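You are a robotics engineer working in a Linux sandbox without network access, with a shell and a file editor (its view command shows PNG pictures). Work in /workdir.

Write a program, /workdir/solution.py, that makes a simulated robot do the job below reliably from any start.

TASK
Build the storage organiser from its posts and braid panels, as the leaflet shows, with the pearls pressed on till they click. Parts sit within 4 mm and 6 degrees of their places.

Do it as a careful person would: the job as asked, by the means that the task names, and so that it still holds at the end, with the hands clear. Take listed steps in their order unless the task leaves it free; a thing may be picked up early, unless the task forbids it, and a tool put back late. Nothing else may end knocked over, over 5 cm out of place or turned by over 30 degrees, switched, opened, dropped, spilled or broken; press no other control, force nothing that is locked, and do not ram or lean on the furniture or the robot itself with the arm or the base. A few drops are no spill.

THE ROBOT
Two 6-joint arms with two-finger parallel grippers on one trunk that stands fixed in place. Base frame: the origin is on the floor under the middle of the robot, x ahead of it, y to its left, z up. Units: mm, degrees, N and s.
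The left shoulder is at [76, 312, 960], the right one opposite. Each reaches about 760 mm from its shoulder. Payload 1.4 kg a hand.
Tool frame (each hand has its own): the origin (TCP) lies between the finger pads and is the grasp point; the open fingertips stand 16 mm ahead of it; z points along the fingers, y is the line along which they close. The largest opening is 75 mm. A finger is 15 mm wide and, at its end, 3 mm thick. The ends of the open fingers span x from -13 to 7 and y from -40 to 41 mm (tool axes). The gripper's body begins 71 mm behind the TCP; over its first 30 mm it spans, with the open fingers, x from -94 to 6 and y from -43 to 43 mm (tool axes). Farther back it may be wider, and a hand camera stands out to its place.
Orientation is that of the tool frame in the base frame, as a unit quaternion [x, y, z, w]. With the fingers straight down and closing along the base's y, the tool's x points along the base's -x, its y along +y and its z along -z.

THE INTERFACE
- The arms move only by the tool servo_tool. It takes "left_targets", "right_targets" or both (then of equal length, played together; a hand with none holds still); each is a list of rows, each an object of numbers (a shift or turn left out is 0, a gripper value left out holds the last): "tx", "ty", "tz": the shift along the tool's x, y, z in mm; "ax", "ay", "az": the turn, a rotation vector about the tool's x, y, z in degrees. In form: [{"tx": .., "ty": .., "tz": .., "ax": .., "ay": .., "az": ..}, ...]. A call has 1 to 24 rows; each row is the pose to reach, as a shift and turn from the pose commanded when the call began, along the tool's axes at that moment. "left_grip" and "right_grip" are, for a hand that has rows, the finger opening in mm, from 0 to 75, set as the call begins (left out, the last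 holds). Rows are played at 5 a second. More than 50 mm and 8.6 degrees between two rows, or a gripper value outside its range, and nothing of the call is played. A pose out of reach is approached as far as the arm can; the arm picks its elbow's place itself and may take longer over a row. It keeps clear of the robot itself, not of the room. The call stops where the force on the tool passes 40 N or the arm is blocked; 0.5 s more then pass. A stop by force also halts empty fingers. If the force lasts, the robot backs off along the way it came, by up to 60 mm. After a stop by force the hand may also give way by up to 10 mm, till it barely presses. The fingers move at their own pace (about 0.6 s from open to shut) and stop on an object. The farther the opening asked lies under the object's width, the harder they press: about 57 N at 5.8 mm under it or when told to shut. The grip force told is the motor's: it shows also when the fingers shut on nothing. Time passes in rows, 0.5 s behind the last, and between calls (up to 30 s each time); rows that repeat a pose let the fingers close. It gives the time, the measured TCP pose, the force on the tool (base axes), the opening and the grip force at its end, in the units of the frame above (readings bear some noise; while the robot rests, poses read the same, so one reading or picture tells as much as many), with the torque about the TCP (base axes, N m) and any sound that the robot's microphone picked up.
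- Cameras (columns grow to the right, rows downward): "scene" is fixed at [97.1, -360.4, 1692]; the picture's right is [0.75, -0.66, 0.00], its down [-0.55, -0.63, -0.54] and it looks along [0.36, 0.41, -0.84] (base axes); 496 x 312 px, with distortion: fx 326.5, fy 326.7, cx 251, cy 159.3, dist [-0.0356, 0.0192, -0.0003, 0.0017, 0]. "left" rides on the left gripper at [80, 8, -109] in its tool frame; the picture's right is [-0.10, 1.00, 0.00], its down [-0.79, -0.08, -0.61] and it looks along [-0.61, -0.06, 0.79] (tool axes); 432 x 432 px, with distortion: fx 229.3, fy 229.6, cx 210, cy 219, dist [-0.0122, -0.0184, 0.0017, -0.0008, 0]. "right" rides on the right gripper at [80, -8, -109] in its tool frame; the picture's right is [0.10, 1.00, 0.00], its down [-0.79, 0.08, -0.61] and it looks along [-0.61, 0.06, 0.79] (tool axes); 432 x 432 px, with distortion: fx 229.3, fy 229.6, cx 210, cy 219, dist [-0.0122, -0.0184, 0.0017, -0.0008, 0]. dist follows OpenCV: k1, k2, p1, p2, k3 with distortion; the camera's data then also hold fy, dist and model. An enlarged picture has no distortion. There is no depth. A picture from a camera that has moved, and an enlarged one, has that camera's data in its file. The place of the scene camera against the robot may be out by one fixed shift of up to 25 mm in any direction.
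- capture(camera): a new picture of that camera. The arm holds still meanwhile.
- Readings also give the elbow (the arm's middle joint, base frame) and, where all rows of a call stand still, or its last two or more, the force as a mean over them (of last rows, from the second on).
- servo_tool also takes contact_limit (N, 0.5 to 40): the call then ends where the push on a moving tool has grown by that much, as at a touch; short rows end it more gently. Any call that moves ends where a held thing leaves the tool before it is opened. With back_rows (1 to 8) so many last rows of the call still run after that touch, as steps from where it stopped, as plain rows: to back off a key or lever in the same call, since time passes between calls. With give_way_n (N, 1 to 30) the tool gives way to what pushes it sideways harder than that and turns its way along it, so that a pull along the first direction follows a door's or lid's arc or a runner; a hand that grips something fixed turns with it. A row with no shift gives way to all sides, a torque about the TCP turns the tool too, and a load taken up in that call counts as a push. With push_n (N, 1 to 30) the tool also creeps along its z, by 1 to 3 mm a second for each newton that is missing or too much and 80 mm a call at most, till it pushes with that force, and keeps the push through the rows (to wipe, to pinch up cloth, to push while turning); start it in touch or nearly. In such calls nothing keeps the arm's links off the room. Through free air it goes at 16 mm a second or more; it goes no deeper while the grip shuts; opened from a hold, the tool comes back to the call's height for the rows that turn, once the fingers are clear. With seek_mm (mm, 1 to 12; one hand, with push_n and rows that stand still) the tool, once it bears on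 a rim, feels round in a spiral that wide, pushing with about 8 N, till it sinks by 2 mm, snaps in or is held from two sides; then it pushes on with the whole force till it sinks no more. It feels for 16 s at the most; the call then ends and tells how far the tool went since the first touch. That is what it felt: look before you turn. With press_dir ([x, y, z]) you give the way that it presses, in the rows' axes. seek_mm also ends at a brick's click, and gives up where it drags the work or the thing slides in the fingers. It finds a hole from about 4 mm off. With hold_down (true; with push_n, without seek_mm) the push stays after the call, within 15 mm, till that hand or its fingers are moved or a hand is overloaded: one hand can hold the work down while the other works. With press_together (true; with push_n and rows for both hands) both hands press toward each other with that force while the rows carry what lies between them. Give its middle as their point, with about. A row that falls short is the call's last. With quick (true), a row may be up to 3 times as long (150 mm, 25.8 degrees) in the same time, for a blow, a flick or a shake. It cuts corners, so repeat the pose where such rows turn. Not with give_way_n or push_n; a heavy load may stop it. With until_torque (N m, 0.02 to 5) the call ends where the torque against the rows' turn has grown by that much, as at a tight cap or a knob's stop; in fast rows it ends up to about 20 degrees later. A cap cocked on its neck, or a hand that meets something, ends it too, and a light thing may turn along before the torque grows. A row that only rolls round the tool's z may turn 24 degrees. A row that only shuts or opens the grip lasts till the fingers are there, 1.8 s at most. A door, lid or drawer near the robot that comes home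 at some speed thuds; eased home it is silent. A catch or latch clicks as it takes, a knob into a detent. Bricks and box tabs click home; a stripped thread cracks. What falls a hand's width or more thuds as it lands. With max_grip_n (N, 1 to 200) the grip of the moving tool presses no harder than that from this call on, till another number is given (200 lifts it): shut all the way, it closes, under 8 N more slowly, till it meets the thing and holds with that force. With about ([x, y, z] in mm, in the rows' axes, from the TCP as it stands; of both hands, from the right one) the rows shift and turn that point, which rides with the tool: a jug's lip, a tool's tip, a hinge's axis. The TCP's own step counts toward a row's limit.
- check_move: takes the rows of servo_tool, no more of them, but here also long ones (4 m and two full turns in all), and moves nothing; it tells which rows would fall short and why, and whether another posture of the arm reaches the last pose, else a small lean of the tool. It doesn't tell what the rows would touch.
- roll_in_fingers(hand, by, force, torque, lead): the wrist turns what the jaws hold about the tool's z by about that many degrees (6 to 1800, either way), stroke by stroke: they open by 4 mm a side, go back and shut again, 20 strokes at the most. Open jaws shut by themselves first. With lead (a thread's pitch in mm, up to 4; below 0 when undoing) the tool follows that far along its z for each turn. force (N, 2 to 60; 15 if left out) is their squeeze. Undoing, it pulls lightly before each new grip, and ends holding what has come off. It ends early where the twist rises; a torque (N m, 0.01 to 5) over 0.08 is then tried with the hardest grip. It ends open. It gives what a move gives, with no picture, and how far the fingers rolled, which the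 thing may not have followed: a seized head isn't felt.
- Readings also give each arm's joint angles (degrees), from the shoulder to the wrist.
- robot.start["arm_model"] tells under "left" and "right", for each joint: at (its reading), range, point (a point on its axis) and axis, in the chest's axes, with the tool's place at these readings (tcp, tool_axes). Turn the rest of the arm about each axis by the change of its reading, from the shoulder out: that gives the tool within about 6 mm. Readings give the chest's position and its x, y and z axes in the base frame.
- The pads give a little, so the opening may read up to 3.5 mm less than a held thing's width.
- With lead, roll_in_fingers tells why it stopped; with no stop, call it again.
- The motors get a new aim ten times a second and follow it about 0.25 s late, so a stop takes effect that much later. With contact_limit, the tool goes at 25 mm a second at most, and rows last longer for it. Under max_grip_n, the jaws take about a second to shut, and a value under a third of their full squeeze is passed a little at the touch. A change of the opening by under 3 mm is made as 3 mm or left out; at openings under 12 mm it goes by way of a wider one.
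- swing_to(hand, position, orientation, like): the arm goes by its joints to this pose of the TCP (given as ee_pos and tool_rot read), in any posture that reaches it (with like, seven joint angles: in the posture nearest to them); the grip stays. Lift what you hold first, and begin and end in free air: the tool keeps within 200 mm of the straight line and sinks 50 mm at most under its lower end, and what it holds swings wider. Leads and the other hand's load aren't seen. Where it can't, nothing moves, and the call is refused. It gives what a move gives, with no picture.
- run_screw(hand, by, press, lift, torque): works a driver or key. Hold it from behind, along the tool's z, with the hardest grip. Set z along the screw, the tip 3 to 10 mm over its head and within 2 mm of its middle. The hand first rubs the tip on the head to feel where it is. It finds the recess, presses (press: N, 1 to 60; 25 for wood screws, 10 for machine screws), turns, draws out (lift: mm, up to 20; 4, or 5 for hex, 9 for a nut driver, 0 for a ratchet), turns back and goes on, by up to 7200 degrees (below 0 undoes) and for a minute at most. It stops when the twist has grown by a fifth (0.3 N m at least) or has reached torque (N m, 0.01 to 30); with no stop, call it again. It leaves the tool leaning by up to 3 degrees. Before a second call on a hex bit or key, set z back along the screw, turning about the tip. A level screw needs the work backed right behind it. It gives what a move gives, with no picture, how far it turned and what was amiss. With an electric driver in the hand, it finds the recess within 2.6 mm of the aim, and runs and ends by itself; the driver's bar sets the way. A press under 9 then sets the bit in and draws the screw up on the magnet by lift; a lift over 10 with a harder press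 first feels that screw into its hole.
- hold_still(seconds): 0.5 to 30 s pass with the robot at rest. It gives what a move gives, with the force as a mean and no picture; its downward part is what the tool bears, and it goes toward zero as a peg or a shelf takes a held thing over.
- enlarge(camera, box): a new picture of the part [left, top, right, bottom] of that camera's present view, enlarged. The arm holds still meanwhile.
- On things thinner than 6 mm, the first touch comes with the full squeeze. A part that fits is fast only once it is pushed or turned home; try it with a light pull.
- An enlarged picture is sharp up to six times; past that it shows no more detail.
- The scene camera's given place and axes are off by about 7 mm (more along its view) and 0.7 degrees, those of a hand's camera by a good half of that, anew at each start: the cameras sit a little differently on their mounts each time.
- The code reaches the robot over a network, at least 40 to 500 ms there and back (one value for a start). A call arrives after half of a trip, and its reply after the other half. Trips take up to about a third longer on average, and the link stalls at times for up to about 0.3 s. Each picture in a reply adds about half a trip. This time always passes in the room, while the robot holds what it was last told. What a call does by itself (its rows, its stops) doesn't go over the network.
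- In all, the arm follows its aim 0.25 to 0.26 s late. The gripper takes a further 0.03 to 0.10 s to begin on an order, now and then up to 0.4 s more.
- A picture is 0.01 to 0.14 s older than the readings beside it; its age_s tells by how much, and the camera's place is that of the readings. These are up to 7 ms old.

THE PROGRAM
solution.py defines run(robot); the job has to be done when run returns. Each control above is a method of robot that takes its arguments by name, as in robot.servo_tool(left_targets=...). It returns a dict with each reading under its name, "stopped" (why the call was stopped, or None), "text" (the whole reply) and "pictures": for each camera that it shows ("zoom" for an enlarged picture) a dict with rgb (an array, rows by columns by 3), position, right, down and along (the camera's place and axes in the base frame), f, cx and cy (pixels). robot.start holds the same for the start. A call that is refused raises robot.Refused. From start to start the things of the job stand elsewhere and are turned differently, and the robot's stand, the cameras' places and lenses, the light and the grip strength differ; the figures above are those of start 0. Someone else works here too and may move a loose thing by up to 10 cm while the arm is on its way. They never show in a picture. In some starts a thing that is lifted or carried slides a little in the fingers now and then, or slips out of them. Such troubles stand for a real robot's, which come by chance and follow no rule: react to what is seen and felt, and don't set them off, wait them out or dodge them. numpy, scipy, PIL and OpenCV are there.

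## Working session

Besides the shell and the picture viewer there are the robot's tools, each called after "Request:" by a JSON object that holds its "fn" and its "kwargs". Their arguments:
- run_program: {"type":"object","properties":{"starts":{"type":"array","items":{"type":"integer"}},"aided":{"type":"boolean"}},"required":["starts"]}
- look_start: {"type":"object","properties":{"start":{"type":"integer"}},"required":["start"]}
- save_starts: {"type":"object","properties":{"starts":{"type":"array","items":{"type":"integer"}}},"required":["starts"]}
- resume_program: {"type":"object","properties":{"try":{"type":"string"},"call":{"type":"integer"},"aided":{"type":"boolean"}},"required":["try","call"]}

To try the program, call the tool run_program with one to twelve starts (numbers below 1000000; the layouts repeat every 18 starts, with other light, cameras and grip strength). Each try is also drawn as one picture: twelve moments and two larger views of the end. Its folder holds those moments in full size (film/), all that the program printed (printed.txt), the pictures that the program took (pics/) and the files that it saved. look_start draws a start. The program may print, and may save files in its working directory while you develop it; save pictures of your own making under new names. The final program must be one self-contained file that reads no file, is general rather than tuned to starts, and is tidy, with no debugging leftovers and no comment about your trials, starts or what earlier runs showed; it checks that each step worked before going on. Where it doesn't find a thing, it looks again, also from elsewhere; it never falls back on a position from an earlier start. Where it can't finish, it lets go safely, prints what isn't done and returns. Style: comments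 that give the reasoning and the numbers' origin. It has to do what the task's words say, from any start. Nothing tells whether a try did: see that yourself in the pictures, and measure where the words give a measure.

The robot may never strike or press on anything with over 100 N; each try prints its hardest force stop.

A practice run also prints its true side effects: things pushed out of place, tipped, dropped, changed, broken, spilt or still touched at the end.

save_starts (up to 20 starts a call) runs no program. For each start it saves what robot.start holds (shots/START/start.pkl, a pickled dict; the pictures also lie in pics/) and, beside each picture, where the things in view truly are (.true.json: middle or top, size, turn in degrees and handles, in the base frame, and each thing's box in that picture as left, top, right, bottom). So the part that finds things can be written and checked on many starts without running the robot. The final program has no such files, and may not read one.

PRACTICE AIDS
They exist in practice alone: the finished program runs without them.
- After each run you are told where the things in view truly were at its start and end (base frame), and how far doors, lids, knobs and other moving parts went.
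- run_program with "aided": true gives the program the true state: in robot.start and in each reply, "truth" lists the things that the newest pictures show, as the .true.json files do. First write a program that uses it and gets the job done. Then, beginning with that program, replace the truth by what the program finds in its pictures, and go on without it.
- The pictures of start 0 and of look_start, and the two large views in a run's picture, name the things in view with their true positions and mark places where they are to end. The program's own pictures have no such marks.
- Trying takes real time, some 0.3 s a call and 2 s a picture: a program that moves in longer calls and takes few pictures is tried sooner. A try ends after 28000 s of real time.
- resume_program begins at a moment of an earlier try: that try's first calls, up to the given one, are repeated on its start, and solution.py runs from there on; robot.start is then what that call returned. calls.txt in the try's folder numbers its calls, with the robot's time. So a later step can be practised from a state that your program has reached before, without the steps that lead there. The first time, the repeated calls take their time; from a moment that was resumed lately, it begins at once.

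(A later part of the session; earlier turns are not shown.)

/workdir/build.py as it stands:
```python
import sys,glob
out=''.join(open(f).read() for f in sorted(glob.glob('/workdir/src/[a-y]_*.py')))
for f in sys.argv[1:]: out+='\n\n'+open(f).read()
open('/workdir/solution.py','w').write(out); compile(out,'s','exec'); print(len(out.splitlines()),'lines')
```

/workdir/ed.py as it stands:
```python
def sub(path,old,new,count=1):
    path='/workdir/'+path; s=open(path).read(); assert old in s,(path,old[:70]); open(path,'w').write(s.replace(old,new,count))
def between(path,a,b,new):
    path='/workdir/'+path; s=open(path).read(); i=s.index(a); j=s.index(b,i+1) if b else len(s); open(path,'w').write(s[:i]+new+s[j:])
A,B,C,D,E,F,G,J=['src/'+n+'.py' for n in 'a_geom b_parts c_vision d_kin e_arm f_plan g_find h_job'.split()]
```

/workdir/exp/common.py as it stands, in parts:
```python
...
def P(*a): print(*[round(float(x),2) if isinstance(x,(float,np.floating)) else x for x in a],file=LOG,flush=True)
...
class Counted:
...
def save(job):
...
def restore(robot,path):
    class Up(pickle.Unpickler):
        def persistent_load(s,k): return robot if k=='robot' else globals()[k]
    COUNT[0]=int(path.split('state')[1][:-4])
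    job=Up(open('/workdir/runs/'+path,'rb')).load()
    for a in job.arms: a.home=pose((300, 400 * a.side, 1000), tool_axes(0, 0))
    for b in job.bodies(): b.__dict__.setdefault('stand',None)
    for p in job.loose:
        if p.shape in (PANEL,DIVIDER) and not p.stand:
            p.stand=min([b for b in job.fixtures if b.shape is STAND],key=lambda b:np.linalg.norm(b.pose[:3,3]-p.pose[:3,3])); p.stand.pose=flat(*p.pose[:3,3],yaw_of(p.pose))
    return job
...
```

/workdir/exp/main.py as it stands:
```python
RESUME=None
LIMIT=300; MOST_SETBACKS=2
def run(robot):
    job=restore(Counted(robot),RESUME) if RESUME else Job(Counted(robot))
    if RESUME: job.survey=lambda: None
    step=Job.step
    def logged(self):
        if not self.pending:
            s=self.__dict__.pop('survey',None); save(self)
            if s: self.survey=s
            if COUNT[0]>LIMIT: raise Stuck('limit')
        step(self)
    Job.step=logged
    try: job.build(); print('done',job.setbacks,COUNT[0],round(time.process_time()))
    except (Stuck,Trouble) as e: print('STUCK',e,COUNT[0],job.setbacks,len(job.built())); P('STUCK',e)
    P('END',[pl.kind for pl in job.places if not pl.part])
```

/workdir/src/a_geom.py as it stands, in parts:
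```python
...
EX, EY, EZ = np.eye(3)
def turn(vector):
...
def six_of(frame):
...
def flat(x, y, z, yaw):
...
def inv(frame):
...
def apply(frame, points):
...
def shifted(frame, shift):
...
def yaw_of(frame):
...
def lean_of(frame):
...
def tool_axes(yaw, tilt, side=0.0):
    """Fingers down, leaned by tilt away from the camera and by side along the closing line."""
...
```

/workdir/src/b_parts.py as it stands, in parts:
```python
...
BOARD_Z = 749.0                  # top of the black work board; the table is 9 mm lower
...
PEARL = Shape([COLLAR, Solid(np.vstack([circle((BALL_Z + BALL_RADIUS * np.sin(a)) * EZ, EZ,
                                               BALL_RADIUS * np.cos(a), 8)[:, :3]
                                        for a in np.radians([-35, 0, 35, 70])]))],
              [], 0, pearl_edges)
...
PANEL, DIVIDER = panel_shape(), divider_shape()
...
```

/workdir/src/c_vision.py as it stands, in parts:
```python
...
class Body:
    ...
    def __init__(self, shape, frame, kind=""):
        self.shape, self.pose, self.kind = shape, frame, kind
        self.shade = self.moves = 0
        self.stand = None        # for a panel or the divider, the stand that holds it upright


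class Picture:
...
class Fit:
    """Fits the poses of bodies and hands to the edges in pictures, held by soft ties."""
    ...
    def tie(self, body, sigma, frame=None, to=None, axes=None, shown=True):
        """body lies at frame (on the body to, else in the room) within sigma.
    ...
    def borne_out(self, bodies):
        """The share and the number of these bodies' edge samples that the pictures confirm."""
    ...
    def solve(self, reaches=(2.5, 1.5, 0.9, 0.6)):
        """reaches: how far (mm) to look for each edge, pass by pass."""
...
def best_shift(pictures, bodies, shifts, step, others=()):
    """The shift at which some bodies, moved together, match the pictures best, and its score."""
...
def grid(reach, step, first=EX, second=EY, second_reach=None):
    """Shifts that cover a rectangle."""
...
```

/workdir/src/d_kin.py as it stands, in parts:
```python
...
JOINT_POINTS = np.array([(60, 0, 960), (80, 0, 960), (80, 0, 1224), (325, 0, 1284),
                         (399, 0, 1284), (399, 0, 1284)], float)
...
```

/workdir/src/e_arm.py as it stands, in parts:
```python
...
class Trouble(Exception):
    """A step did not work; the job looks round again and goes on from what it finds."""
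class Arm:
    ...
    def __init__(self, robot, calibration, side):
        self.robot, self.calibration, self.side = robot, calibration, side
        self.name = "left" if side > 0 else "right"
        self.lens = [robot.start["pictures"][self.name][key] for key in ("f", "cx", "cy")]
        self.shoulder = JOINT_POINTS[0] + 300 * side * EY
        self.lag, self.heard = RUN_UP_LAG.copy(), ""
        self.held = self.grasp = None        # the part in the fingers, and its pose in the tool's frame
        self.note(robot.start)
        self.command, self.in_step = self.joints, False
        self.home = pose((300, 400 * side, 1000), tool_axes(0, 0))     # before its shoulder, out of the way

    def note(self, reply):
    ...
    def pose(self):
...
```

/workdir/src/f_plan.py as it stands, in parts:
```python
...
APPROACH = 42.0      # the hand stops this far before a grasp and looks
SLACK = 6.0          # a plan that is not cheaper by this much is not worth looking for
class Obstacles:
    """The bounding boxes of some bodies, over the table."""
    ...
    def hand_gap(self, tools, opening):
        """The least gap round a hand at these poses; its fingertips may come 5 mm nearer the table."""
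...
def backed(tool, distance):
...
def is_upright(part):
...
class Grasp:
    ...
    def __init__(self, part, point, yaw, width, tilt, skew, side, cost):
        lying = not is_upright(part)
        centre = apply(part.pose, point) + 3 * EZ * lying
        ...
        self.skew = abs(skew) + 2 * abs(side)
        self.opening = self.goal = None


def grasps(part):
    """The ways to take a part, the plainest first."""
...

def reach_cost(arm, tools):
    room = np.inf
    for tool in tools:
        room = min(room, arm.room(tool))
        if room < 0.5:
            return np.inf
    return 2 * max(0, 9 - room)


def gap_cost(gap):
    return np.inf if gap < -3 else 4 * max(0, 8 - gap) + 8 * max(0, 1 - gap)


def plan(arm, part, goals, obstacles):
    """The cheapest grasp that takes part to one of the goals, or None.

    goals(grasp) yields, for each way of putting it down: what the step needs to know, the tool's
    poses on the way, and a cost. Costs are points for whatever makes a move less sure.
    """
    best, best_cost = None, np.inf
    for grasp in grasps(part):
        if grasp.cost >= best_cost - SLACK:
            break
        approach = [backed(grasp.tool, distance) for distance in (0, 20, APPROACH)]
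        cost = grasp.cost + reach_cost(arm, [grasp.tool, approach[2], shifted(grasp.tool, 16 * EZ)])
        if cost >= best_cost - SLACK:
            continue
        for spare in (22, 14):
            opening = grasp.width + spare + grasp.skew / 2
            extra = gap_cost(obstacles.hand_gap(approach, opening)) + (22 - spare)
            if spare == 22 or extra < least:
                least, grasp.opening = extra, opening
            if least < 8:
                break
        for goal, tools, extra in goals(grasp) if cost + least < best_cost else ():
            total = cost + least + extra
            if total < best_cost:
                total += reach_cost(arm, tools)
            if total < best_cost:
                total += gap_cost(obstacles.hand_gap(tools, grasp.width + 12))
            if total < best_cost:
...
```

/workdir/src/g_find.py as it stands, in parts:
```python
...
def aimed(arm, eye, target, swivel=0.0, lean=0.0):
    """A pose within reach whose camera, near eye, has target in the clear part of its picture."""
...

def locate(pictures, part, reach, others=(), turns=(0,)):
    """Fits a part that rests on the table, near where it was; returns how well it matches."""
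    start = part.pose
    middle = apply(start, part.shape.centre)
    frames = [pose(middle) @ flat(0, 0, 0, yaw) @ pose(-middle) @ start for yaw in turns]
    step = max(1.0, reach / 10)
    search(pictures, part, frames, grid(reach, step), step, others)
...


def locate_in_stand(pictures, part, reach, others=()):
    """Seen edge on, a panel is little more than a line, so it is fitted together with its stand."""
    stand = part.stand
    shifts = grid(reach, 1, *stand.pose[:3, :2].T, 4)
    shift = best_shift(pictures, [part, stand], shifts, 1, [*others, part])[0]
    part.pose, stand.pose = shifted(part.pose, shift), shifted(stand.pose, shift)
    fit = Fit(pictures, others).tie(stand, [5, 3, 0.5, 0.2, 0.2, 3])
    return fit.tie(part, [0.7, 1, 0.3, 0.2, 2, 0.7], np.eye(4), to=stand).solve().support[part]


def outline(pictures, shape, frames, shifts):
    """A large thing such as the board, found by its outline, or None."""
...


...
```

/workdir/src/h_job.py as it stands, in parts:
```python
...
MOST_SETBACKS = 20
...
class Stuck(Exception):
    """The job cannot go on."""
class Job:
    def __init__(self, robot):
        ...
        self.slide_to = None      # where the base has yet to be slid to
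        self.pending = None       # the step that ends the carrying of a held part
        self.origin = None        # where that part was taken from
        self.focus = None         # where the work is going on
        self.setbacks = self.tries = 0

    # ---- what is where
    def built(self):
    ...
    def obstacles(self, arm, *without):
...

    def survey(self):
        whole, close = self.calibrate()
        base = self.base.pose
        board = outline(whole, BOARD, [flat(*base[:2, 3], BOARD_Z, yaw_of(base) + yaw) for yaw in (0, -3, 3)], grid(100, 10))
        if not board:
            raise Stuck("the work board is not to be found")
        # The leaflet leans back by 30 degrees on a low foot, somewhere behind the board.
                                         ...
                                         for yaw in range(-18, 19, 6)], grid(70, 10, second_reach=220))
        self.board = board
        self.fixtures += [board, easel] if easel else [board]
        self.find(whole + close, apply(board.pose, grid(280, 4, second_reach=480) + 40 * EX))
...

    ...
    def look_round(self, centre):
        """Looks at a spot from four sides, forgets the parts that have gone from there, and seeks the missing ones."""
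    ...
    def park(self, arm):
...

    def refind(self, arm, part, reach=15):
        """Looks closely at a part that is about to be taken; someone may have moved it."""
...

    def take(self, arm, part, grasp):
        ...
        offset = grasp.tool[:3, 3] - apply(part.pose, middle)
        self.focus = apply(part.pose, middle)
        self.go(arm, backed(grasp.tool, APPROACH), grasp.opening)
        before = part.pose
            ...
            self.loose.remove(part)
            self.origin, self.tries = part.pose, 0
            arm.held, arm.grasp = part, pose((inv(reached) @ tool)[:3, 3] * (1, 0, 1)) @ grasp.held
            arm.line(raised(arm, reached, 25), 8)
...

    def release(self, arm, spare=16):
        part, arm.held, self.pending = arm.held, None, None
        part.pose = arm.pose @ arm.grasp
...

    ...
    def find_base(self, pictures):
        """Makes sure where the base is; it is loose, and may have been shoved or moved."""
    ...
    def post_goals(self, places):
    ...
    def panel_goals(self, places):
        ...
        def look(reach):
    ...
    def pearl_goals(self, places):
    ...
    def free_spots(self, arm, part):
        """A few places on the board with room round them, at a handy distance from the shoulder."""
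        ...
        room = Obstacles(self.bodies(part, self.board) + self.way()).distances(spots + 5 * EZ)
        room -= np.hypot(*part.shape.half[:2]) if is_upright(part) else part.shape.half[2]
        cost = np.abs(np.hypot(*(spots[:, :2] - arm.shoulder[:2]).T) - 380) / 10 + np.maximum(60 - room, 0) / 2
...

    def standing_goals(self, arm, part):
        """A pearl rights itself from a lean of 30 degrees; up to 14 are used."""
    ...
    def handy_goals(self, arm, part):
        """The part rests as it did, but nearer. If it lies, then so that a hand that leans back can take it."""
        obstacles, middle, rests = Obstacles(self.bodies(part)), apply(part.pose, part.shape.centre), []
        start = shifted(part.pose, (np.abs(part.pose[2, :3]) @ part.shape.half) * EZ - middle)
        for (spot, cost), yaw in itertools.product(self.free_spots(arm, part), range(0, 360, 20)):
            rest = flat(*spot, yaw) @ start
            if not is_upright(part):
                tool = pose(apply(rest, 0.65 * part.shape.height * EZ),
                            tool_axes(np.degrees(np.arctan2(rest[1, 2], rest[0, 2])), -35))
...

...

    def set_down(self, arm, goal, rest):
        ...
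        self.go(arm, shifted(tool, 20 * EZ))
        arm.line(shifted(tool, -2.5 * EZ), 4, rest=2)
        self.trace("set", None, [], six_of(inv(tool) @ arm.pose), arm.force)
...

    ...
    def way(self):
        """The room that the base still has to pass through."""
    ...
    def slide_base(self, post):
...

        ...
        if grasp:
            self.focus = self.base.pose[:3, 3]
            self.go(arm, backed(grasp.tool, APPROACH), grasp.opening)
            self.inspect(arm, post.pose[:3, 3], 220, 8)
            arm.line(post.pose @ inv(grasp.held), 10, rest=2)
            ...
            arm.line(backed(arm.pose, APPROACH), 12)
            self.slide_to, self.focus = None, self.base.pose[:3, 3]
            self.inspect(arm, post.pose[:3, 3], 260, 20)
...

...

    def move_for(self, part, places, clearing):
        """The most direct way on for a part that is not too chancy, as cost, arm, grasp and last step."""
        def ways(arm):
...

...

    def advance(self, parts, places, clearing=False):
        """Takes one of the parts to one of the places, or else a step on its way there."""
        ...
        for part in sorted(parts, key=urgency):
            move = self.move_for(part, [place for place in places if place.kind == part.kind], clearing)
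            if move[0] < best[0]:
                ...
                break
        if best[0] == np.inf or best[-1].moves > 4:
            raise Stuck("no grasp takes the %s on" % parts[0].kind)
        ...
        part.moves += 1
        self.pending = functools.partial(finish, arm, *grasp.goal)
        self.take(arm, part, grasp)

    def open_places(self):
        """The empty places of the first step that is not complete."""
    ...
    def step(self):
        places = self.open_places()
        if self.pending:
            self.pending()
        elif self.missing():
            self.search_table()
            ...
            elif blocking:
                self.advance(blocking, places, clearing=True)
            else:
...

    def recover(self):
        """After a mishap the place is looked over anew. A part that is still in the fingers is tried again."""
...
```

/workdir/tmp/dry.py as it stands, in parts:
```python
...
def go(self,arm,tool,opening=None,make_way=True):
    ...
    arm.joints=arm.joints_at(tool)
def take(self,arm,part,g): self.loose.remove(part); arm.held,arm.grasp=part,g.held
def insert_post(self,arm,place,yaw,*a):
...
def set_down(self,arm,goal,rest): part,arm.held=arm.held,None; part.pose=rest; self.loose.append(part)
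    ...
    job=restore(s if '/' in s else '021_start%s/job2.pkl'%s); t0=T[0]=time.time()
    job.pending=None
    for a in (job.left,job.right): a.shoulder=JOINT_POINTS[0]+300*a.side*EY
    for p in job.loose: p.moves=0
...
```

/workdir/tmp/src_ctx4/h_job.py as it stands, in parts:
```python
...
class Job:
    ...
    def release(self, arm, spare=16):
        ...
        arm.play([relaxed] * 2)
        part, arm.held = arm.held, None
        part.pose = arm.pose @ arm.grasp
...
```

View /workdir/runs/027_start0/film.png

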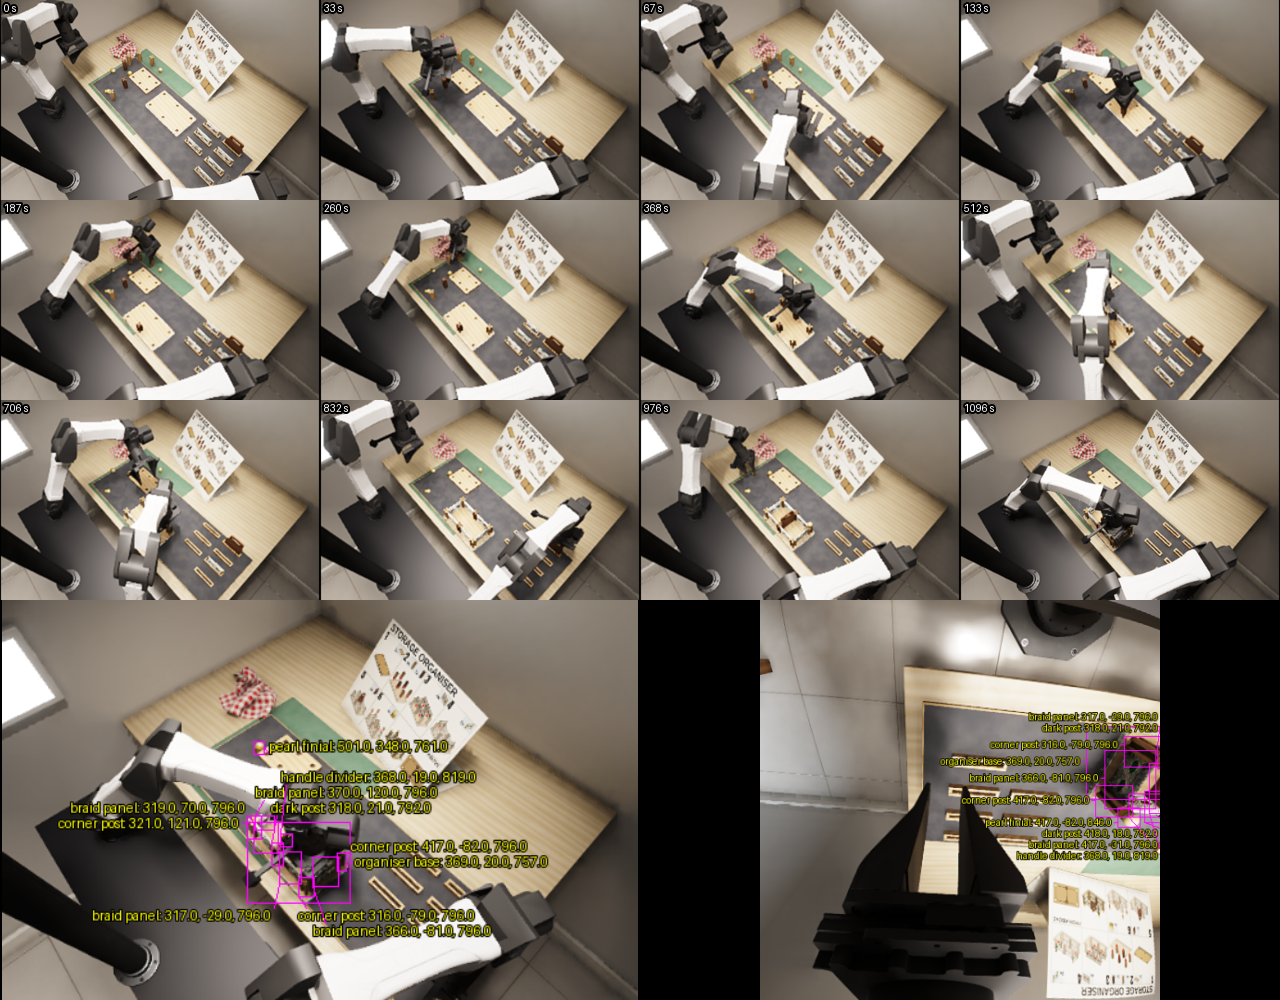

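```bash
cd /workdir && tail -3 runs/027_start0/log.txt; ls runs/027_start0/pics | grep png | head -3; python3 mont.py 4 0.8 runs/027_start0/d0548a.jpg runs/027_start0/d0462a.jpg runs/027_start0/d0480a.jpg runs/027_start0/d0343a.jpg | tail -1
cp -r src tmp/src_ctx6a
```

```text
== saved 606 73 1633
STUCK limit
END ['pearl']
306_zoom.png
308_zoom.png
310_zoom.png
```

View /workdir/tmp/m.png

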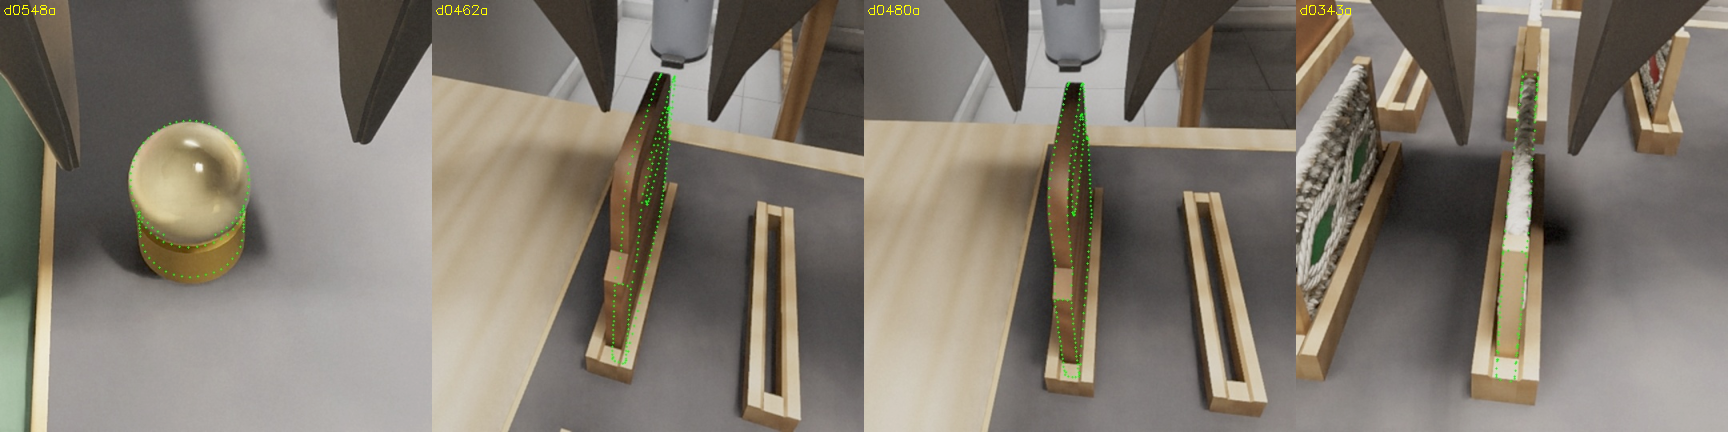

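```bash
cd /workdir && python3 - <<'E'
from ed import *
# stand fit
between(G,'def locate_in_stand(','def outline(','''def locate_in_stand(pictures, part, reach, others=()):
    """Seen edge on, a panel is little more than a line, so it is fitted together with its stand."""
    stand = part.stand
    part.pose = stand.pose
    shift = best_shift(pictures, [part, stand], grid(reach, 1, *stand.pose[:3, :2].T, 6), 1, [*others, part])[0]
    part.pose = stand.pose = shifted(stand.pose, shift)
    fit = Fit(pictures, others).tie(stand, [5, 5, 0.7, 0.2, 0.2, 3]).tie(part, [0.7, 1, 0.3, 0.2, 1.5, 0.7], to=stand)
    return fit.solve((3.5, 2.5, 1.5, 0.9, 0.6)).borne_out([part, stand])


''')
sub(J,'''        self.board = board
''','''        board.pose, self.board = flat(*board.pose[:2, 3], BOARD_Z, yaw_of(board.pose)), board
''')
sub(J,'shifted(tool, -2.5 * EZ), 4, rest=2)','shifted(tool, -1.5 * EZ), 4, rest=2)')
between(J,'    def refind(','    def take(','''    def refind(self, arm, part):
        """Looks closely at a part that is about to be taken; someone may have moved it."""
        bodies = [part, part.stand] if part.stand else [part]
        before, others = [body.pose for body in bodies], self.bodies(*bodies)
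        for reach in (12, 22):
            picture = arm.look(apply(part.pose, part.shape.centre), 2 * np.linalg.norm(part.shape.half) + 2 * reach + 16)
            share, count = (locate_in_stand if part.stand else locate)([picture], part, reach, others)
            self.trace("refind", [picture], bodies, share, count, six_of(inv(before[0]) @ part.pose))
            if share > 0.6 and count > 20:
                return
            for body, frame in zip(bodies, before):
                body.pose = frame
        raise Trouble("the %s is not where it was" % part.kind)

''')
sub(G,'def locate(pictures, part, reach, others=(), turns=(0,)):','def locate(pictures, part, reach, others=()):')
sub(G,'for yaw in turns]\n    step = max(1.0, reach / 10)','for yaw in (0, -8, 8)]\n    step = reach / 10')
# planner
between(F,'def reach_cost(',None,'''def reach_cost(arm, tools):
    """Points for nearing the arm's limits, and for each time that a step has failed at the first pose."""
    room = np.inf
    for tool in tools:
        room = min(room, arm.room(tool))
        if room < 0.5:
            return np.inf
    failures = sum(np.abs(six_of(inv(failed) @ tools[0])).max() < 16 for failed in arm.failed_at)
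    return 2 * max(0, 9 - room) + 35 * failures


def gap_cost(gap):
    return np.inf if gap < -3 else 4 * max(0, 8 - gap) + 8 * max(0, 1 - gap)


def choose_goal(arm, grasp, goals, obstacles, limit=np.inf):
    """Gives a grasp its cheapest goal under a limit; returns the cost, which is infinite if there is none.

    goals(grasp) yields, for each way of putting the part down: what the step needs to know, the
    tool's poses on the way, and a cost. Costs are points for whatever makes a move less sure.
    """
    best = np.inf
    for goal, tools, cost in goals(grasp):
        if cost < limit:
            cost += reach_cost(arm, tools)
        if cost < limit:
            cost += gap_cost(obstacles.hand_gap(tools, grasp.width + 12))
        if cost < limit:
            best = limit = cost
            grasp.goal, grasp.goal_tool = goal, tools[0]
    return best


def plan(arm, part, goals, obstacles):
    """The cheapest grasp that takes part to one of the goals, or None."""
    best, best_cost = None, np.inf
    for grasp in grasps(part):
        if grasp.cost >= best_cost - SLACK:
            break
        approach = [backed(grasp.tool, distance) for distance in (0, 20, APPROACH)]
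        grasp.cost += reach_cost(arm, [grasp.tool, approach[2], shifted(grasp.tool, 16 * EZ)])
        if grasp.cost >= best_cost - SLACK:
            continue
        for spare in (22, 14):
            opening = grasp.width + spare + grasp.skew / 2
            extra = gap_cost(obstacles.hand_gap(approach, opening)) + (22 - spare)
            if spare == 22 or extra < least:
                least, grasp.opening = extra, opening
            if least < 8:
                break
        grasp.cost += least
        if grasp.cost < best_cost:
            grasp.cost += choose_goal(arm, grasp, goals, obstacles, best_cost - grasp.cost)
        if grasp.cost < best_cost:
            best, best_cost = grasp, grasp.cost
    return best


''')
sub(F,'self.opening = self.goal = None','self.opening = self.goal = self.goal_tool = None')
sub(E,'''        self.note(robot.start)
''','''        self.failed_at = []                  # poses of the tool at which steps have failed
        self.note(robot.start)
''')
sub(J,'''        self.pending = None       # the step that ends the carrying of a held part
        self.origin = None        # where that part was taken from
        self.focus = None         # where the work is going on
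        self.setbacks = self.tries = 0
''','''        self.carrying = None      # the arm, grasp and last step for the part in hand
        self.aim = None           # the arm at work and the pose that it is making for
        self.setbacks = 0
''')
sub(J,'''        self.focus = apply(part.pose, middle)
''','''        self.aim = arm, grasp.tool
''')
sub(J,'''            self.origin, self.tries = part.pose, 0
''','''            part.home = part.pose
''')
sub(J,'part, arm.held, self.pending = arm.held, None, None','part, arm.held = arm.held, None')
sub(C,'''        self.stand = None        # for a panel or the divider, the stand that holds it upright
''','''        self.stand = None        # for a panel or the divider, the stand that holds it upright
        self.home = frame        # where a part rested before it was taken
''')
sub(J,'''            self.focus = self.base.pose[:3, 3]
            self.go(arm, backed(grasp.tool, APPROACH), grasp.opening)
''','''            self.aim = arm, grasp.tool
            self.go(arm, backed(grasp.tool, APPROACH), grasp.opening)
''')
sub(J,'self.slide_to, self.focus = None, self.base.pose[:3, 3]','self.slide_to, self.aim = None, (arm, arm.pose)')
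between(J,'    def move_for(','    def advance(','''    def ways(self, arm, part, places):
        """What can be done with a part, the most direct first: the goals, the last step and a cost."""
        places = [place for place in places if place.kind == part.kind]
        if part.shape in (PANEL, DIVIDER):
            yield self.panel_goals(places), self.insert_panel, 0
            return
        if part.shape is not PEARL:
            yield self.post_goals(places), self.insert_post, 0
        elif places and lean_of(part.home) < 30:
            yield self.pearl_goals(places), self.press_pearl, 0
        else:
            yield self.standing_goals(arm, part), self.set_down, 0
        # Other parts go first, as that may make room, but a lying post needs the base still bare.
        yield self.handy_goals(arm, part), self.set_down, 60 * (part.shape is PEARL or lean_of(part.home) < 30)

    def move_for(self, part, places):
        """The most direct way on for a part that is not too chancy, as cost, arm, grasp and last step."""
        arms = sorted(self.arms, key=lambda arm: np.linalg.norm(part.pose[:3, 3] - arm.shoulder))
        arms = [arm for arm in arms if np.linalg.norm(part.pose[:2, 3] - arm.shoulder[:2]) < 740]
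        best, part.home = (np.inf,), part.pose
        for options in zip(*(self.ways(arm, part, places) for arm in arms)):
            for arm, (goals, finish, extra) in zip(arms, options):
                grasp = plan(arm, part, goals, Obstacles(self.bodies(part)))
                if grasp and grasp.cost + extra < best[0]:
                    best = (grasp.cost + extra, arm, grasp, finish)
                if best[0] < 85 + 20 * part.moves:
                    return best
        return best

''')
sub(J,'def advance(self, parts, places, clearing=False):','def advance(self, parts, places):')
sub(J,'move = self.move_for(part, [place for place in places if place.kind == part.kind], clearing)','move = self.move_for(part, places)')
sub(J,'best[-1].moves > 4','best[-1].moves > 7')
sub(J,'''        self.pending = functools.partial(finish, arm, *grasp.goal)
''','''        self.carrying = arm, grasp, finish
''')
sub(J,'''        if self.pending:
            self.pending()
''','''        if any(arm.held for arm in self.arms):
            arm, grasp, finish = self.carrying
            self.aim = arm, grasp.goal_tool
            finish(arm, *grasp.goal)
''')
sub(J,'self.advance(blocking, places, clearing=True)','self.advance(blocking, places)')
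sub(J,'''        room -= np.hypot(*part.shape.half[:2]) if is_upright(part) else part.shape.half[2]''','''        room -= np.hypot(*part.shape.half[:2]) if lean_of(part.home) < 30 else part.shape.half[2]''')
sub(J,'''        obstacles, middle, rests = Obstacles(self.bodies(part)), apply(part.pose, part.shape.centre), []
        start = shifted(part.pose, (np.abs(part.pose[2, :3]) @ part.shape.half) * EZ - middle)
''','''        obstacles, middle, rests = Obstacles(self.bodies(part)), apply(part.home, part.shape.centre), []
        start = shifted(part.home, (np.abs(part.home[2, :3]) @ part.shape.half) * EZ - middle)
''')
sub(J,'''            if not is_upright(part):
                tool = pose(apply(rest''','''            if lean_of(rest) > 30:
                tool = pose(apply(rest''')
between(J,'    def recover(self):',None,'''    def rethink(self):
        """Chooses anew where the part in hand goes: the base may have moved, or that way have failed."""
        arm, grasp, _ = self.carrying
        grasp.held, best = arm.grasp, np.inf
        for goals, finish, extra in self.ways(arm, arm.held, self.open_places()):
            cost = extra + choose_goal(arm, grasp, goals, Obstacles(self.bodies()), best - extra)
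            if cost < best:
                best, self.carrying = cost, (arm, grasp, finish)
        self.trace("rethink", None, [], best, self.carrying[2].__name__)

    def recover(self):
        """After a mishap the place is looked over anew. A part that is still in the fingers is tried again."""
        reply = self.robot.hold_still(seconds=1)
        for arm in self.arms:
            arm.note(reply)
        if self.aim:
            arm, tool = self.aim
            if arm.held and arm.width < 2:
                self.trace("LOST", None, [], arm.held.kind, arm.pose[:3, 3])
                arm.held, tool = None, arm.pose
            else:
                arm.failed_at.append(tool)
            self.aim = None
            self.look_round(tool[:3, 3])
        if any(arm.held for arm in self.arms):
            self.rethink()

    def review(self):
        """Looks at the finished organiser from both sides; returns the places whose parts it does not bear out."""
        pictures, middle = [], apply(self.base.pose, 40 * EZ)
        for arm in self.arms:
            for eye in ((-170, 90, 230), (40, 260, 210)):
                self.go(arm, aimed(arm, middle + np.array(eye) * (1, arm.side, 1), middle), 75)
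                pictures.append(arm.look(middle, 300))
            self.park(arm)
        self.find_base(pictures)
        wrong = []
        for place in self.places:
            part, frame = place.part, self.base.pose @ place.frame
            others = [body for body in self.bodies(part)]
            fit = Fit(pictures, others).tie(part, [1, 1, 2, 1, 1, 2]).solve((3, 2, 1.2))
            self.trace("review", None, [], part.kind, "%.2f %d" % fit.support[part], part.pose[:3, 3] - frame[:3, 3])
        self.trace("review", pictures, self.built())
        return wrong

    def build(self):
        troubled = False
        while True:
            try:
                if troubled:
                    self.recover()
                troubled = False
                if not self.board:
                    self.survey()
                elif self.open_places():
                    self.step()
                else:
                    return self.review()
            except (Trouble, self.robot.Refused) as trouble:
                self.setbacks, troubled = self.setbacks + 1, True
                self.trace("TROUBLE", None, [], trouble)
                if self.setbacks > MOST_SETBACKS:
                    raise Stuck(str(trouble))

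    def withdraw(self):
        """Puts back what a hand still holds, and takes both hands out of the way."""
        for arm in self.arms:
            try:
                if arm.held:
                    self.set_down(arm, arm.held.home, arm.held.home)
                self.park(arm)
            except (Trouble, self.robot.Refused) as trouble:
                print("the %s hand could not withdraw: %s" % (arm.name, trouble))


def run(robot):
    job = Job(robot)
    try:
        job.build()
    except Stuck as reason:
        print("stopped:", reason)
    if job.board:
        job.withdraw()
    undone = [place.kind for place in job.places if not place.part]
    print("not in place: " + ", ".join(undone) if undone else "the organiser is built")
''')
sub(J,'''    def survey(self):
''','''    def survey(self):
        self.fixtures = []
''')
sub(J,'''        if not board:
            raise Stuck("the work board is not to be found")''','''        if not board:
            raise Trouble("the work board is not to be found")''')
open('exp/main.py','w').write('''RESUME=None
LIMIT=1000; MOST_SETBACKS=6
def run(robot):
    job=restore(Counted(robot),RESUME) if RESUME else Job(Counted(robot))
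    step=Job.step
    def logged(self):
        if not any(a.held for a in self.arms):
            save(self)
            if COUNT[0]>LIMIT: raise Stuck('limit')
        step(self)
    Job.step=logged
    try: job.build(); save(job); print('done; setbacks',job.setbacks,COUNT[0],round(time.process_time()))
    except Stuck as e: print('STUCK',e,COUNT[0],job.setbacks,len(job.built())); P('STUCK',e)
    if COUNT[0]<=LIMIT: job.withdraw()
    import resource
    P('END',[pl.kind for pl in job.places if not pl.part],resource.getrusage(0).ru_maxrss>>10,'MB')
''')
sub('exp/common.py',"    for b in job.bodies(): b.__dict__.setdefault('stand',None)\n","    for b in job.bodies(): b.__dict__.setdefault('stand',None); b.__dict__.setdefault('home',b.pose)\n    for a in job.arms: a.__dict__.setdefault('failed_at',[])\n    job.aim=None\n")
s=open('tmp/dry.py').read()
s=s.replace("    job.pending=None\n","    job.aim=None\n    for b in job.bodies(): b.stand=None\n    for a in job.arms: a.failed_at=[]\n    job.board.pose=flat(*job.board.pose[:2,3],749,0)\n")
open('tmp/dry.py','w').write(s)
E
grep -n "pending\|focus\|origin\|\.tries" src/*.py; python3 build.py exp/common.py exp/main.py; (timeout 280 python3 tmp/dry.py 7 8 > tmp/o1.txt 2>&1 &) ; timeout 280 python3 tmp/dry.py 9 3 > tmp/o2.txt 2>&1; sleep 5; cat tmp/o1.txt tmp/o2.txt | cut -c1-130
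```

```text
src/b_parts.py:71:    """A square core with a lug at each corner; the origin is at the shoulder over the tenon."""
src/b_parts.py:114:    """A drilled plate; the origin is the middle of its top, which is lighter than its holes."""
src/b_parts.py:125:    """Rope between two wooden stiles; the origin is the middle of the foot, x the face's normal."""
2302 lines
Traceback (most recent call last):
  File "/workdir/tmp/dry.py", line 22, in <module>
    for a in job.arms: a.failed_at=[]
             ^^^^^^^^
AttributeError: 'Job' object has no attribute 'arms'
Traceback (most recent call last):
  File "/workdir/tmp/dry.py", line 22, in <module>
    for a in job.arms: a.failed_at=[]
             ^^^^^^^^
AttributeError: 'Job' object has no attribute 'arms'
```

```bash
cd /workdir && sed -i 's/    for a in job.arms: a.failed_at=\[\]/    job.arms=[job.left,job.right]; job.setbacks=0\n    for a in job.arms: a.failed_at=[]/' tmp/dry.py; (timeout 280 python3 tmp/dry.py 7 8 > tmp/o1.txt 2>&1 &) ; timeout 280 python3 tmp/dry.py 9 3 > tmp/o2.txt 2>&1; sleep 15; cat tmp/o1.txt tmp/o2.txt | tr -s ' ' | cut -c1-110
```

```text
7 [407. -48.] []
 light post [575. 240. 781.] 0 left insert_post cost 2 tilt 19 skew 0 [ 50. 100.] 4s
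 dark post [419. 341. 787.] 0 left insert_post cost 2 tilt 19 skew 0 [-50. 0.] 4s
 light post [347. 111. 792.] 0 left insert_post cost 4 tilt 19 skew 0 [-50. 100.] 5s
 dark post [326. 180. 787.] 0 left insert_post cost 2 tilt 25 skew 0 [50. 0.] 4s
 light post [253. 228. 791.] 0 left insert_post cost 31 tilt 29 skew 12 [ -50. -100.] 5s
STUCK no grasp takes the light post on
 time 27
8 [500. 49.] []
 dark post [532. 416. 787.] 0 left insert_post cost 0 tilt 19 skew 0 [-50. 0.] 0s
 pearl [397. 105. 760.] 88 left set_down cost 38 tilt 45 skew 0 [323. 245.] 2s
 light post [326. 150. 791.] 0 left insert_post cost 2 tilt 20 skew 0 [ 50. 100.] 0s
 slide [365. 19.]
 light post [598. 453. 791.] 0 left insert_post cost 2 tilt 19 skew 0 [ 50. -100.] 0s
 light post [452. 444. 792.] 0 left insert_post cost 0 tilt 19 skew 0 [ -50. -100.] 0s
 dark post [410. 244. 786.] 0 left insert_post cost 0 tilt 19 skew 0 [50. 0.] 0s
 light post [401. 387. 792.] 0 left insert_post cost 0 tilt 19 skew 0 [-50. 100.] 0s
 red panel [ 582. -161. 780.] 2 right insert_panel cost 21 tilt 19 skew 14 [ 50. -50.] 1s
 red panel [ 516. -287. 780.] 0 right insert_panel cost 0 tilt 18 skew 0 [-50. 50.] 0s
 red panel [ 451. -162. 780.] 2 right insert_panel cost 0 tilt 18 skew 0 [-50. -50.] 0s
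 red panel [ 385. -287. 780.] 0 right insert_panel cost 1 tilt 18 skew 0 [50. 50.] 0s
 green panel [ 515. -161. 780.] 0 right insert_panel cost 4 tilt 18 skew 0 [ 0. -100.] 0s
 green panel [ 451. -287. 780.] 1 right insert_panel cost 7 tilt 18 skew 0 [ 0. 100.] 0s
 divider [ 582. -287. 802.] 2 right insert_panel cost 21 tilt 19 skew 14 [0. 0.] 0s
 pearl [687. 297. 755.] 0 left press_pearl cost 31 tilt 35 skew 0 [ 50. -100.] 1s
 pearl [323. 245. 764.] 0 left press_pearl cost 12 tilt 10 skew 0 [ 50. 100.] 3s
 pearl [391. 438. 759.] 87 left set_down cost 42 tilt 19 skew 0 [413. 440.] 1s
 pearl [413. 440. 764.] 0 left press_pearl cost 12 tilt 10 skew 0 [ -50. -100.] 3s
 pearl [342. 336. 759.] 88 left set_down cost 33 tilt 35 skew 0 [413. 440.] 1s
 pearl [413. 440. 764.] 0 left press_pearl cost 12 tilt 10 skew 0 [-50. 100.] 2s
 time 14
9 [453. -53.] ['pearl']
 dark post [614. 247. 775.] 0 left insert_post cost 4 tilt 25 skew 0 [-50. 0.] 0s
 pearl [299. 74. 759.] 87 left set_down cost 47 tilt 25 skew 0 [531. 354.] 2s
 pearl [337. 7. 760.] 88 left set_down cost 71 tilt 20 skew 0 [ 276. -216.] 1s
 slide [363. -18.]
 light post [411. 149. 791.] 0 left insert_post cost 2 tilt 19 skew 0 [ 50. 100.] 0s
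 dark post [436. 341. 787.] 0 left insert_post cost 0 tilt 19 skew 0 [50. 0.] 0s
 light post [412. 230. 792.] 0 left insert_post cost 2 tilt 19 skew 0 [ -50. -100.] 0s
 light post [374. 290. 792.] 0 left insert_post cost 2 tilt 19 skew 0 [-50. 100.] 0s
 light post [279. 204. 792.] 0 left insert_post cost 4 tilt 29 skew 0 [ 50. -100.] 0s
 red panel [ 529. -265. 780.] 2 right insert_panel cost 0 tilt 18 skew 0 [50. 50.] 0s
 red panel [ 460. -389. 780.] 0 right insert_panel cost 0 tilt 18 skew 0 [ 50. -50.] 0s
 red panel [ 399. -263. 780.] 1 right insert_panel cost 0 tilt 18 skew 0 [-50. 50.] 0s
 red panel [ 331. -386. 780.] 0 right insert_panel cost 0 tilt 18 skew 0 [-50. -50.] 0s
 green panel [ 463. -264. 780.] 0 right insert_panel cost 0 tilt 18 skew 0 [ 0. 100.] 0s
 green panel [ 396. -388. 780.] 1 right insert_panel cost 0 tilt 18 skew 0 [ 0. -100.] 0s
 divider [ 527. -390. 802.] 2 right insert_panel cost 0 tilt 18 skew 0 [0. 0.] 0s
 pearl [531. 354. 764.] 0 left press_pearl cost 15 tilt 10 skew 0 [ 50. 100.] 5s
 pearl [ 276. -216. 764.] 0 right press_pearl cost 12 tilt 10 skew 0 [ 50. -100.] 2s
 pearl [285. 315. 761.] 88 left set_down cost 63 tilt 29 skew 15 [441. 354.] 1s
 pearl [441. 354. 764.] 0 left press_pearl cost 14 tilt 14 skew 0 [ -50. -100.] 3s
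STUCK list index out of range
 time 15
3 [552. 100.] []
 dark post [457. 322. 786.] 0 left insert_post cost 0 tilt 19 skew 0 [-50. 0.] 0s
 pearl [407. 231. 760.] 87 left set_down cost 45 tilt 19 skew 0 [431. 371.] 1s
 slide [412. 65.]
 light post [700. 406. 783.] 0 left insert_post cost 12 tilt 45 skew 0 [ 50. -100.] 0s
 light post [544. 482. 792.] 0 left insert_post cost 0 tilt 19 skew 0 [ 50. 100.] 0s
 light post [508. 360. 791.] 0 left insert_post cost 0 tilt 19 skew 0 [ -50. -100.] 0s
 light post [407. 505. 791.] 0 left insert_post cost 0 tilt 19 skew 0 [-50. 100.] 0s
 dark post [380. 310. 787.] 0 left insert_post cost 0 tilt 19 skew 0 [50. 0.] 0s
 red panel [ 634. -110. 780.] 1 right insert_panel cost 53 tilt 46 skew 22 [ 50. -50.] 2s
 red panel [ 567. -236. 780.] 1 right insert_panel cost 3 tilt 18 skew 0 [-50. -50.] 0s
 red panel [ 502. -110. 780.] 0 right insert_panel cost 4 tilt 18 skew 0 [-50. 50.] 0s
 red panel [ 437. -236. 780.] 0 right insert_panel cost 25 tilt 39 skew 0 [50. 50.] 2s
 green panel [ 568. -111. 780.] 1 right insert_panel cost 9 tilt 32 skew 0 [ 0. -100.] 0s
 green panel [ 502. -236. 780.] 1 right insert_panel cost 19 tilt 53 skew 0 [ 0. 100.] 1s
 divider [ 634. -236. 803.] 2 right insert_panel cost 53 tilt 46 skew 24 [0. 0.] 2s
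 pearl [431. 371. 764.] 0 left press_pearl cost 15 tilt 10 skew 0 [ 50. 100.] 5s
 pearl [661. 401. 761.] 90 left set_down cost 24 tilt 40 skew 0 [431. 356.] 1s
 pearl [431. 356. 764.] 0 left press_pearl cost 15 tilt 10 skew 0 [ -50. -100.] 5s
 pearl [468. 486. 758.] 89 left set_down cost 33 tilt 40 skew 0 [431. 356.] 1s
 pearl [431. 356. 764.] 0 left press_pearl cost 15 tilt 10 skew 0 [-50. 100.] 3s
 pearl [413. 457. 760.] 87 left set_down cost 37 tilt 19 skew 0 [416. 431.] 0s
 pearl [416. 431. 764.] 0 left press_pearl cost 16 tilt 19 skew 0 [ 50. -100.] 2s
 time 25
```

```bash
cd /workdir && cat > tmp/h1.py <<'E'
from lib import *
job=restore('021_start7/job2.pkl'); job.arms=[job.left,job.right]; job.slide_to=None
for a in job.arms: a.failed_at=[]; a.shoulder=JOINT_POINTS[0]+300*a.side*EY
part=[p for p in job.loose if 'post' in p.kind and not is_upright(p)][0]; part.home=part.pose; arm=job.left
print(part.pose, job.board.pose[:3,3])
print(job.free_spots(arm,part))
ob=Obstacles(job.bodies(part))
for g in grasps(part):
    ap=[backed(g.tool,d) for d in (0,20,APPROACH)]
    c=reach_cost(arm,[g.tool,ap[2],shifted(g.tool,16*EZ)])
    if c<np.inf and g.skew<13: print(round(g.cost),round(c),'tilt',round(lean_of(g.tool@pose(rot=turn((180,0,0))))),g.skew,'axis in tool',g.held[:3,2].round(1),round(ob.hand_gap(ap,40)))
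print('where can a lying post be taken for insertion?')
for tilt in (-35,-25,35,45):
  print('tilt',tilt)
  for y in (480,380,280,180,80):
    print(y,' '.join('%-14s'%''.join('x' if arm.room(T:=pose((x,y,762),tool_axes(yaw,tilt)))>4 and arm.room(backed(T,42))>2 else '.' for yaw in range(-180,180,30)) for x in (250,300,350,400,450)))
E
timeout 200 python3 tmp/h1.py
```

```text
[[  0.01  -0.36   0.93 551.62]
 [ -0.01   0.93   0.36 332.31]
 [ -1.    -0.01   0.   751.01]
 [  0.     0.     0.     1.  ]] [364.89 -47.07 749.  ]
[(array([229.92, -46.91, 751.79]), np.float64(0.6287467517375944)), (array([229.98,  13.09, 751.59]), np.float64(4.651520751781066)), (array([ 229.85, -106.91,  751.99]), np.float64(6.093517444836993)), (array([230.05,  73.09, 751.39]), np.float64(9.64402605560556)), (array([ 229.78, -166.91,  752.19]), np.float64(11.681945244864233))]
1 0 tilt 20 0 axis in tool [-0.9 -0.   0.3] 5
1 0 tilt 20 0 axis in tool [-0.9 -0.   0.3] 5
1 1 tilt 15 0 axis in tool [-1.  -0.   0.3] 6
2 0 tilt 25 0 axis in tool [-0.9 -0.   0.4] 5
2 0 tilt 25 0 axis in tool [-0.9 -0.   0.4] 5
4 0 tilt 30 0 axis in tool [-0.9 -0.   0.5] 5
4 0 tilt 30 0 axis in tool [-0.9 -0.   0.5] 5
6 0 tilt 35 0 axis in tool [-0.8 -0.   0.6] 5
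6 0 tilt 35 0 axis in tool [-0.8 -0.   0.6] 5
7 0 tilt 40 0 axis in tool [-0.8 -0.   0.6] 5
7 0 tilt 40 0 axis in tool [-0.8 -0.   0.6] 5
9 0 tilt 45 0 axis in tool [-0.7 -0.   0.7] 6
9 0 tilt 45 0 axis in tool [-0.7 -0.   0.7] 6
19 0 tilt 20 12 axis in tool [-0.9 -0.   0.3] 5
19 0 tilt 20 12 axis in tool [-0.9 -0.   0.3] 5
19 0 tilt 20 12 axis in tool [-0.9 -0.   0.3] 5
19 0 tilt 20 12 axis in tool [-0.9 -0.   0.3] 5
19 0 tilt 15 12 axis in tool [-1.  -0.   0.3] 6
19 3 tilt 15 12 axis in tool [-1.  -0.   0.3] 6
20 0 tilt 25 12 axis in tool [-0.9 -0.   0.4] 5
20 0 tilt 25 12 axis in tool [-0.9 -0.   0.4] 5
20 0 tilt 25 12 axis in tool [-0.9 -0.   0.4] 5
20 0 tilt 25 12 axis in tool [-0.9 -0.   0.4] 5
22 0 tilt 30 12 axis in tool [-0.9 -0.   0.5] 2
22 0 tilt 30 12 axis in tool [-0.9 -0.   0.5] 5
22 0 tilt 30 12 axis in tool [-0.9 -0.   0.5] 5
22 0 tilt 30 12 axis in tool [-0.9 -0.   0.5] 5
24 0 tilt 35 12 axis in tool [-0.8 -0.   0.6] -8
24 0 tilt 35 12 axis in tool [-0.8 -0.   0.6] 5
24 0 tilt 35 12 axis in tool [-0.8 -0.   0.6] 3
24 0 tilt 35 12 axis in tool [-0.8 -0.   0.6] 5
25 0 tilt 40 12 axis in tool [-0.8 -0.   0.6] -8
25 0 tilt 40 12 axis in tool [-0.8 -0.   0.6] 5
25 0 tilt 40 12 axis in tool [-0.8 -0.   0.6] -7
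25 0 tilt 40 12 axis in tool [-0.8 -0.   0.6] 5
27 0 tilt 45 12 axis in tool [-0.7 -0.   0.7] -8
27 0 tilt 45 12 axis in tool [-0.7 -0.   0.7] 6
27 0 tilt 45 12 axis in tool [-0.7 -0.   0.7] -10
27 0 tilt 45 12 axis in tool [-0.7 -0.   0.7] 6
where can a lying post be taken for insertion?
tilt -35
480 ...xxxxxxx..   ...xxx...xx.   ...xxx...xxx   ...xx.....xx   ...xx.....xx  
380 ...xxxxxxx..   ...xxxxxxxx.   ...xxx..xxx.   ...xx....xx.   ...x.....xx.  
280 ...xxxxxxx..   ..xxxxxxxxx.   ..xxx...xxx.   ..xxx...xxx.   ..xx.....xx.  
180 ...xxxxxxx..   ..xxx.xxxx..   ..xx...xxx..   ..xx....xx..   ..x.....xx..  
80 ...x..xxx...   ..x....xxx..   ..x....xxx..   .xx.....xx..   .xx.....xx..  
tilt -25
480 ...xxxxxxx..   ...xxxxxxxx.   ...xxxx.xxxx   ...xxx...xxx   ...xx.....xx  
380 ...xxxxxxx..   ...xxxxxxxx.   ...xxxxxxxx.   ...xxx..xxx.   ...xx....xx.  
280 ...xxxxxxx..   ..xxxxxxxxx.   ..xxxxxxxxx.   ..xxx..xxxx.   ..xxx...xxx.  
180 ...xxxxxxx..   ..xxxxxxxx..   ..xxxxxxxx..   ..xx...xxx..   ..xx....xx..  
80 ...xxxxxx...   ..xxx.xxxx..   .xxx...xxx..   .xx....xxx..   .xx.....xx..  
tilt 35
480 .........xx.   ........xxx.   ....xx.xxxx.   ....xxxxxxx.   ....xxxxxxx.  
380 ............   ....x...xx..   ....xx.xxx..   ....xxxxxx..   ....xxxxxx..  
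280 ...x........   ...xx...xx..   ...xxx.xxx..   ...xxxxxxx..   ...xxxxxxx..  
180 ..xx........   ...xx...x...   ...xxx.xx...   ...xxxxxx...   ...xxxxxx...  
80 ..xx........   ..xxx...x...   ..xxxx.xx...   ..xxxxxxx...   ..xxxxxxx...  
tilt 45
480 .........xx.   ........xxx.   .....x..xxx.   ....xxxxxxx.   ....xxxxxxx.  
380 .........x..   ....x...xx..   ....xx..xx..   ....xxxxxx..   ....xxxxxx..  
280 ............   ....x...x...   ....xx..x...   ...xxxxxxx..   ...xxxxxxx..  
180 ...x........   ...xx...x...   ...xxx..x...   ...xxxxxx...   ...xxxxxx...  
80 ..xx........   ..xxx.......   ..xxxx.x....   ..xxxxxxx...   ..xxxxxxx...  
```

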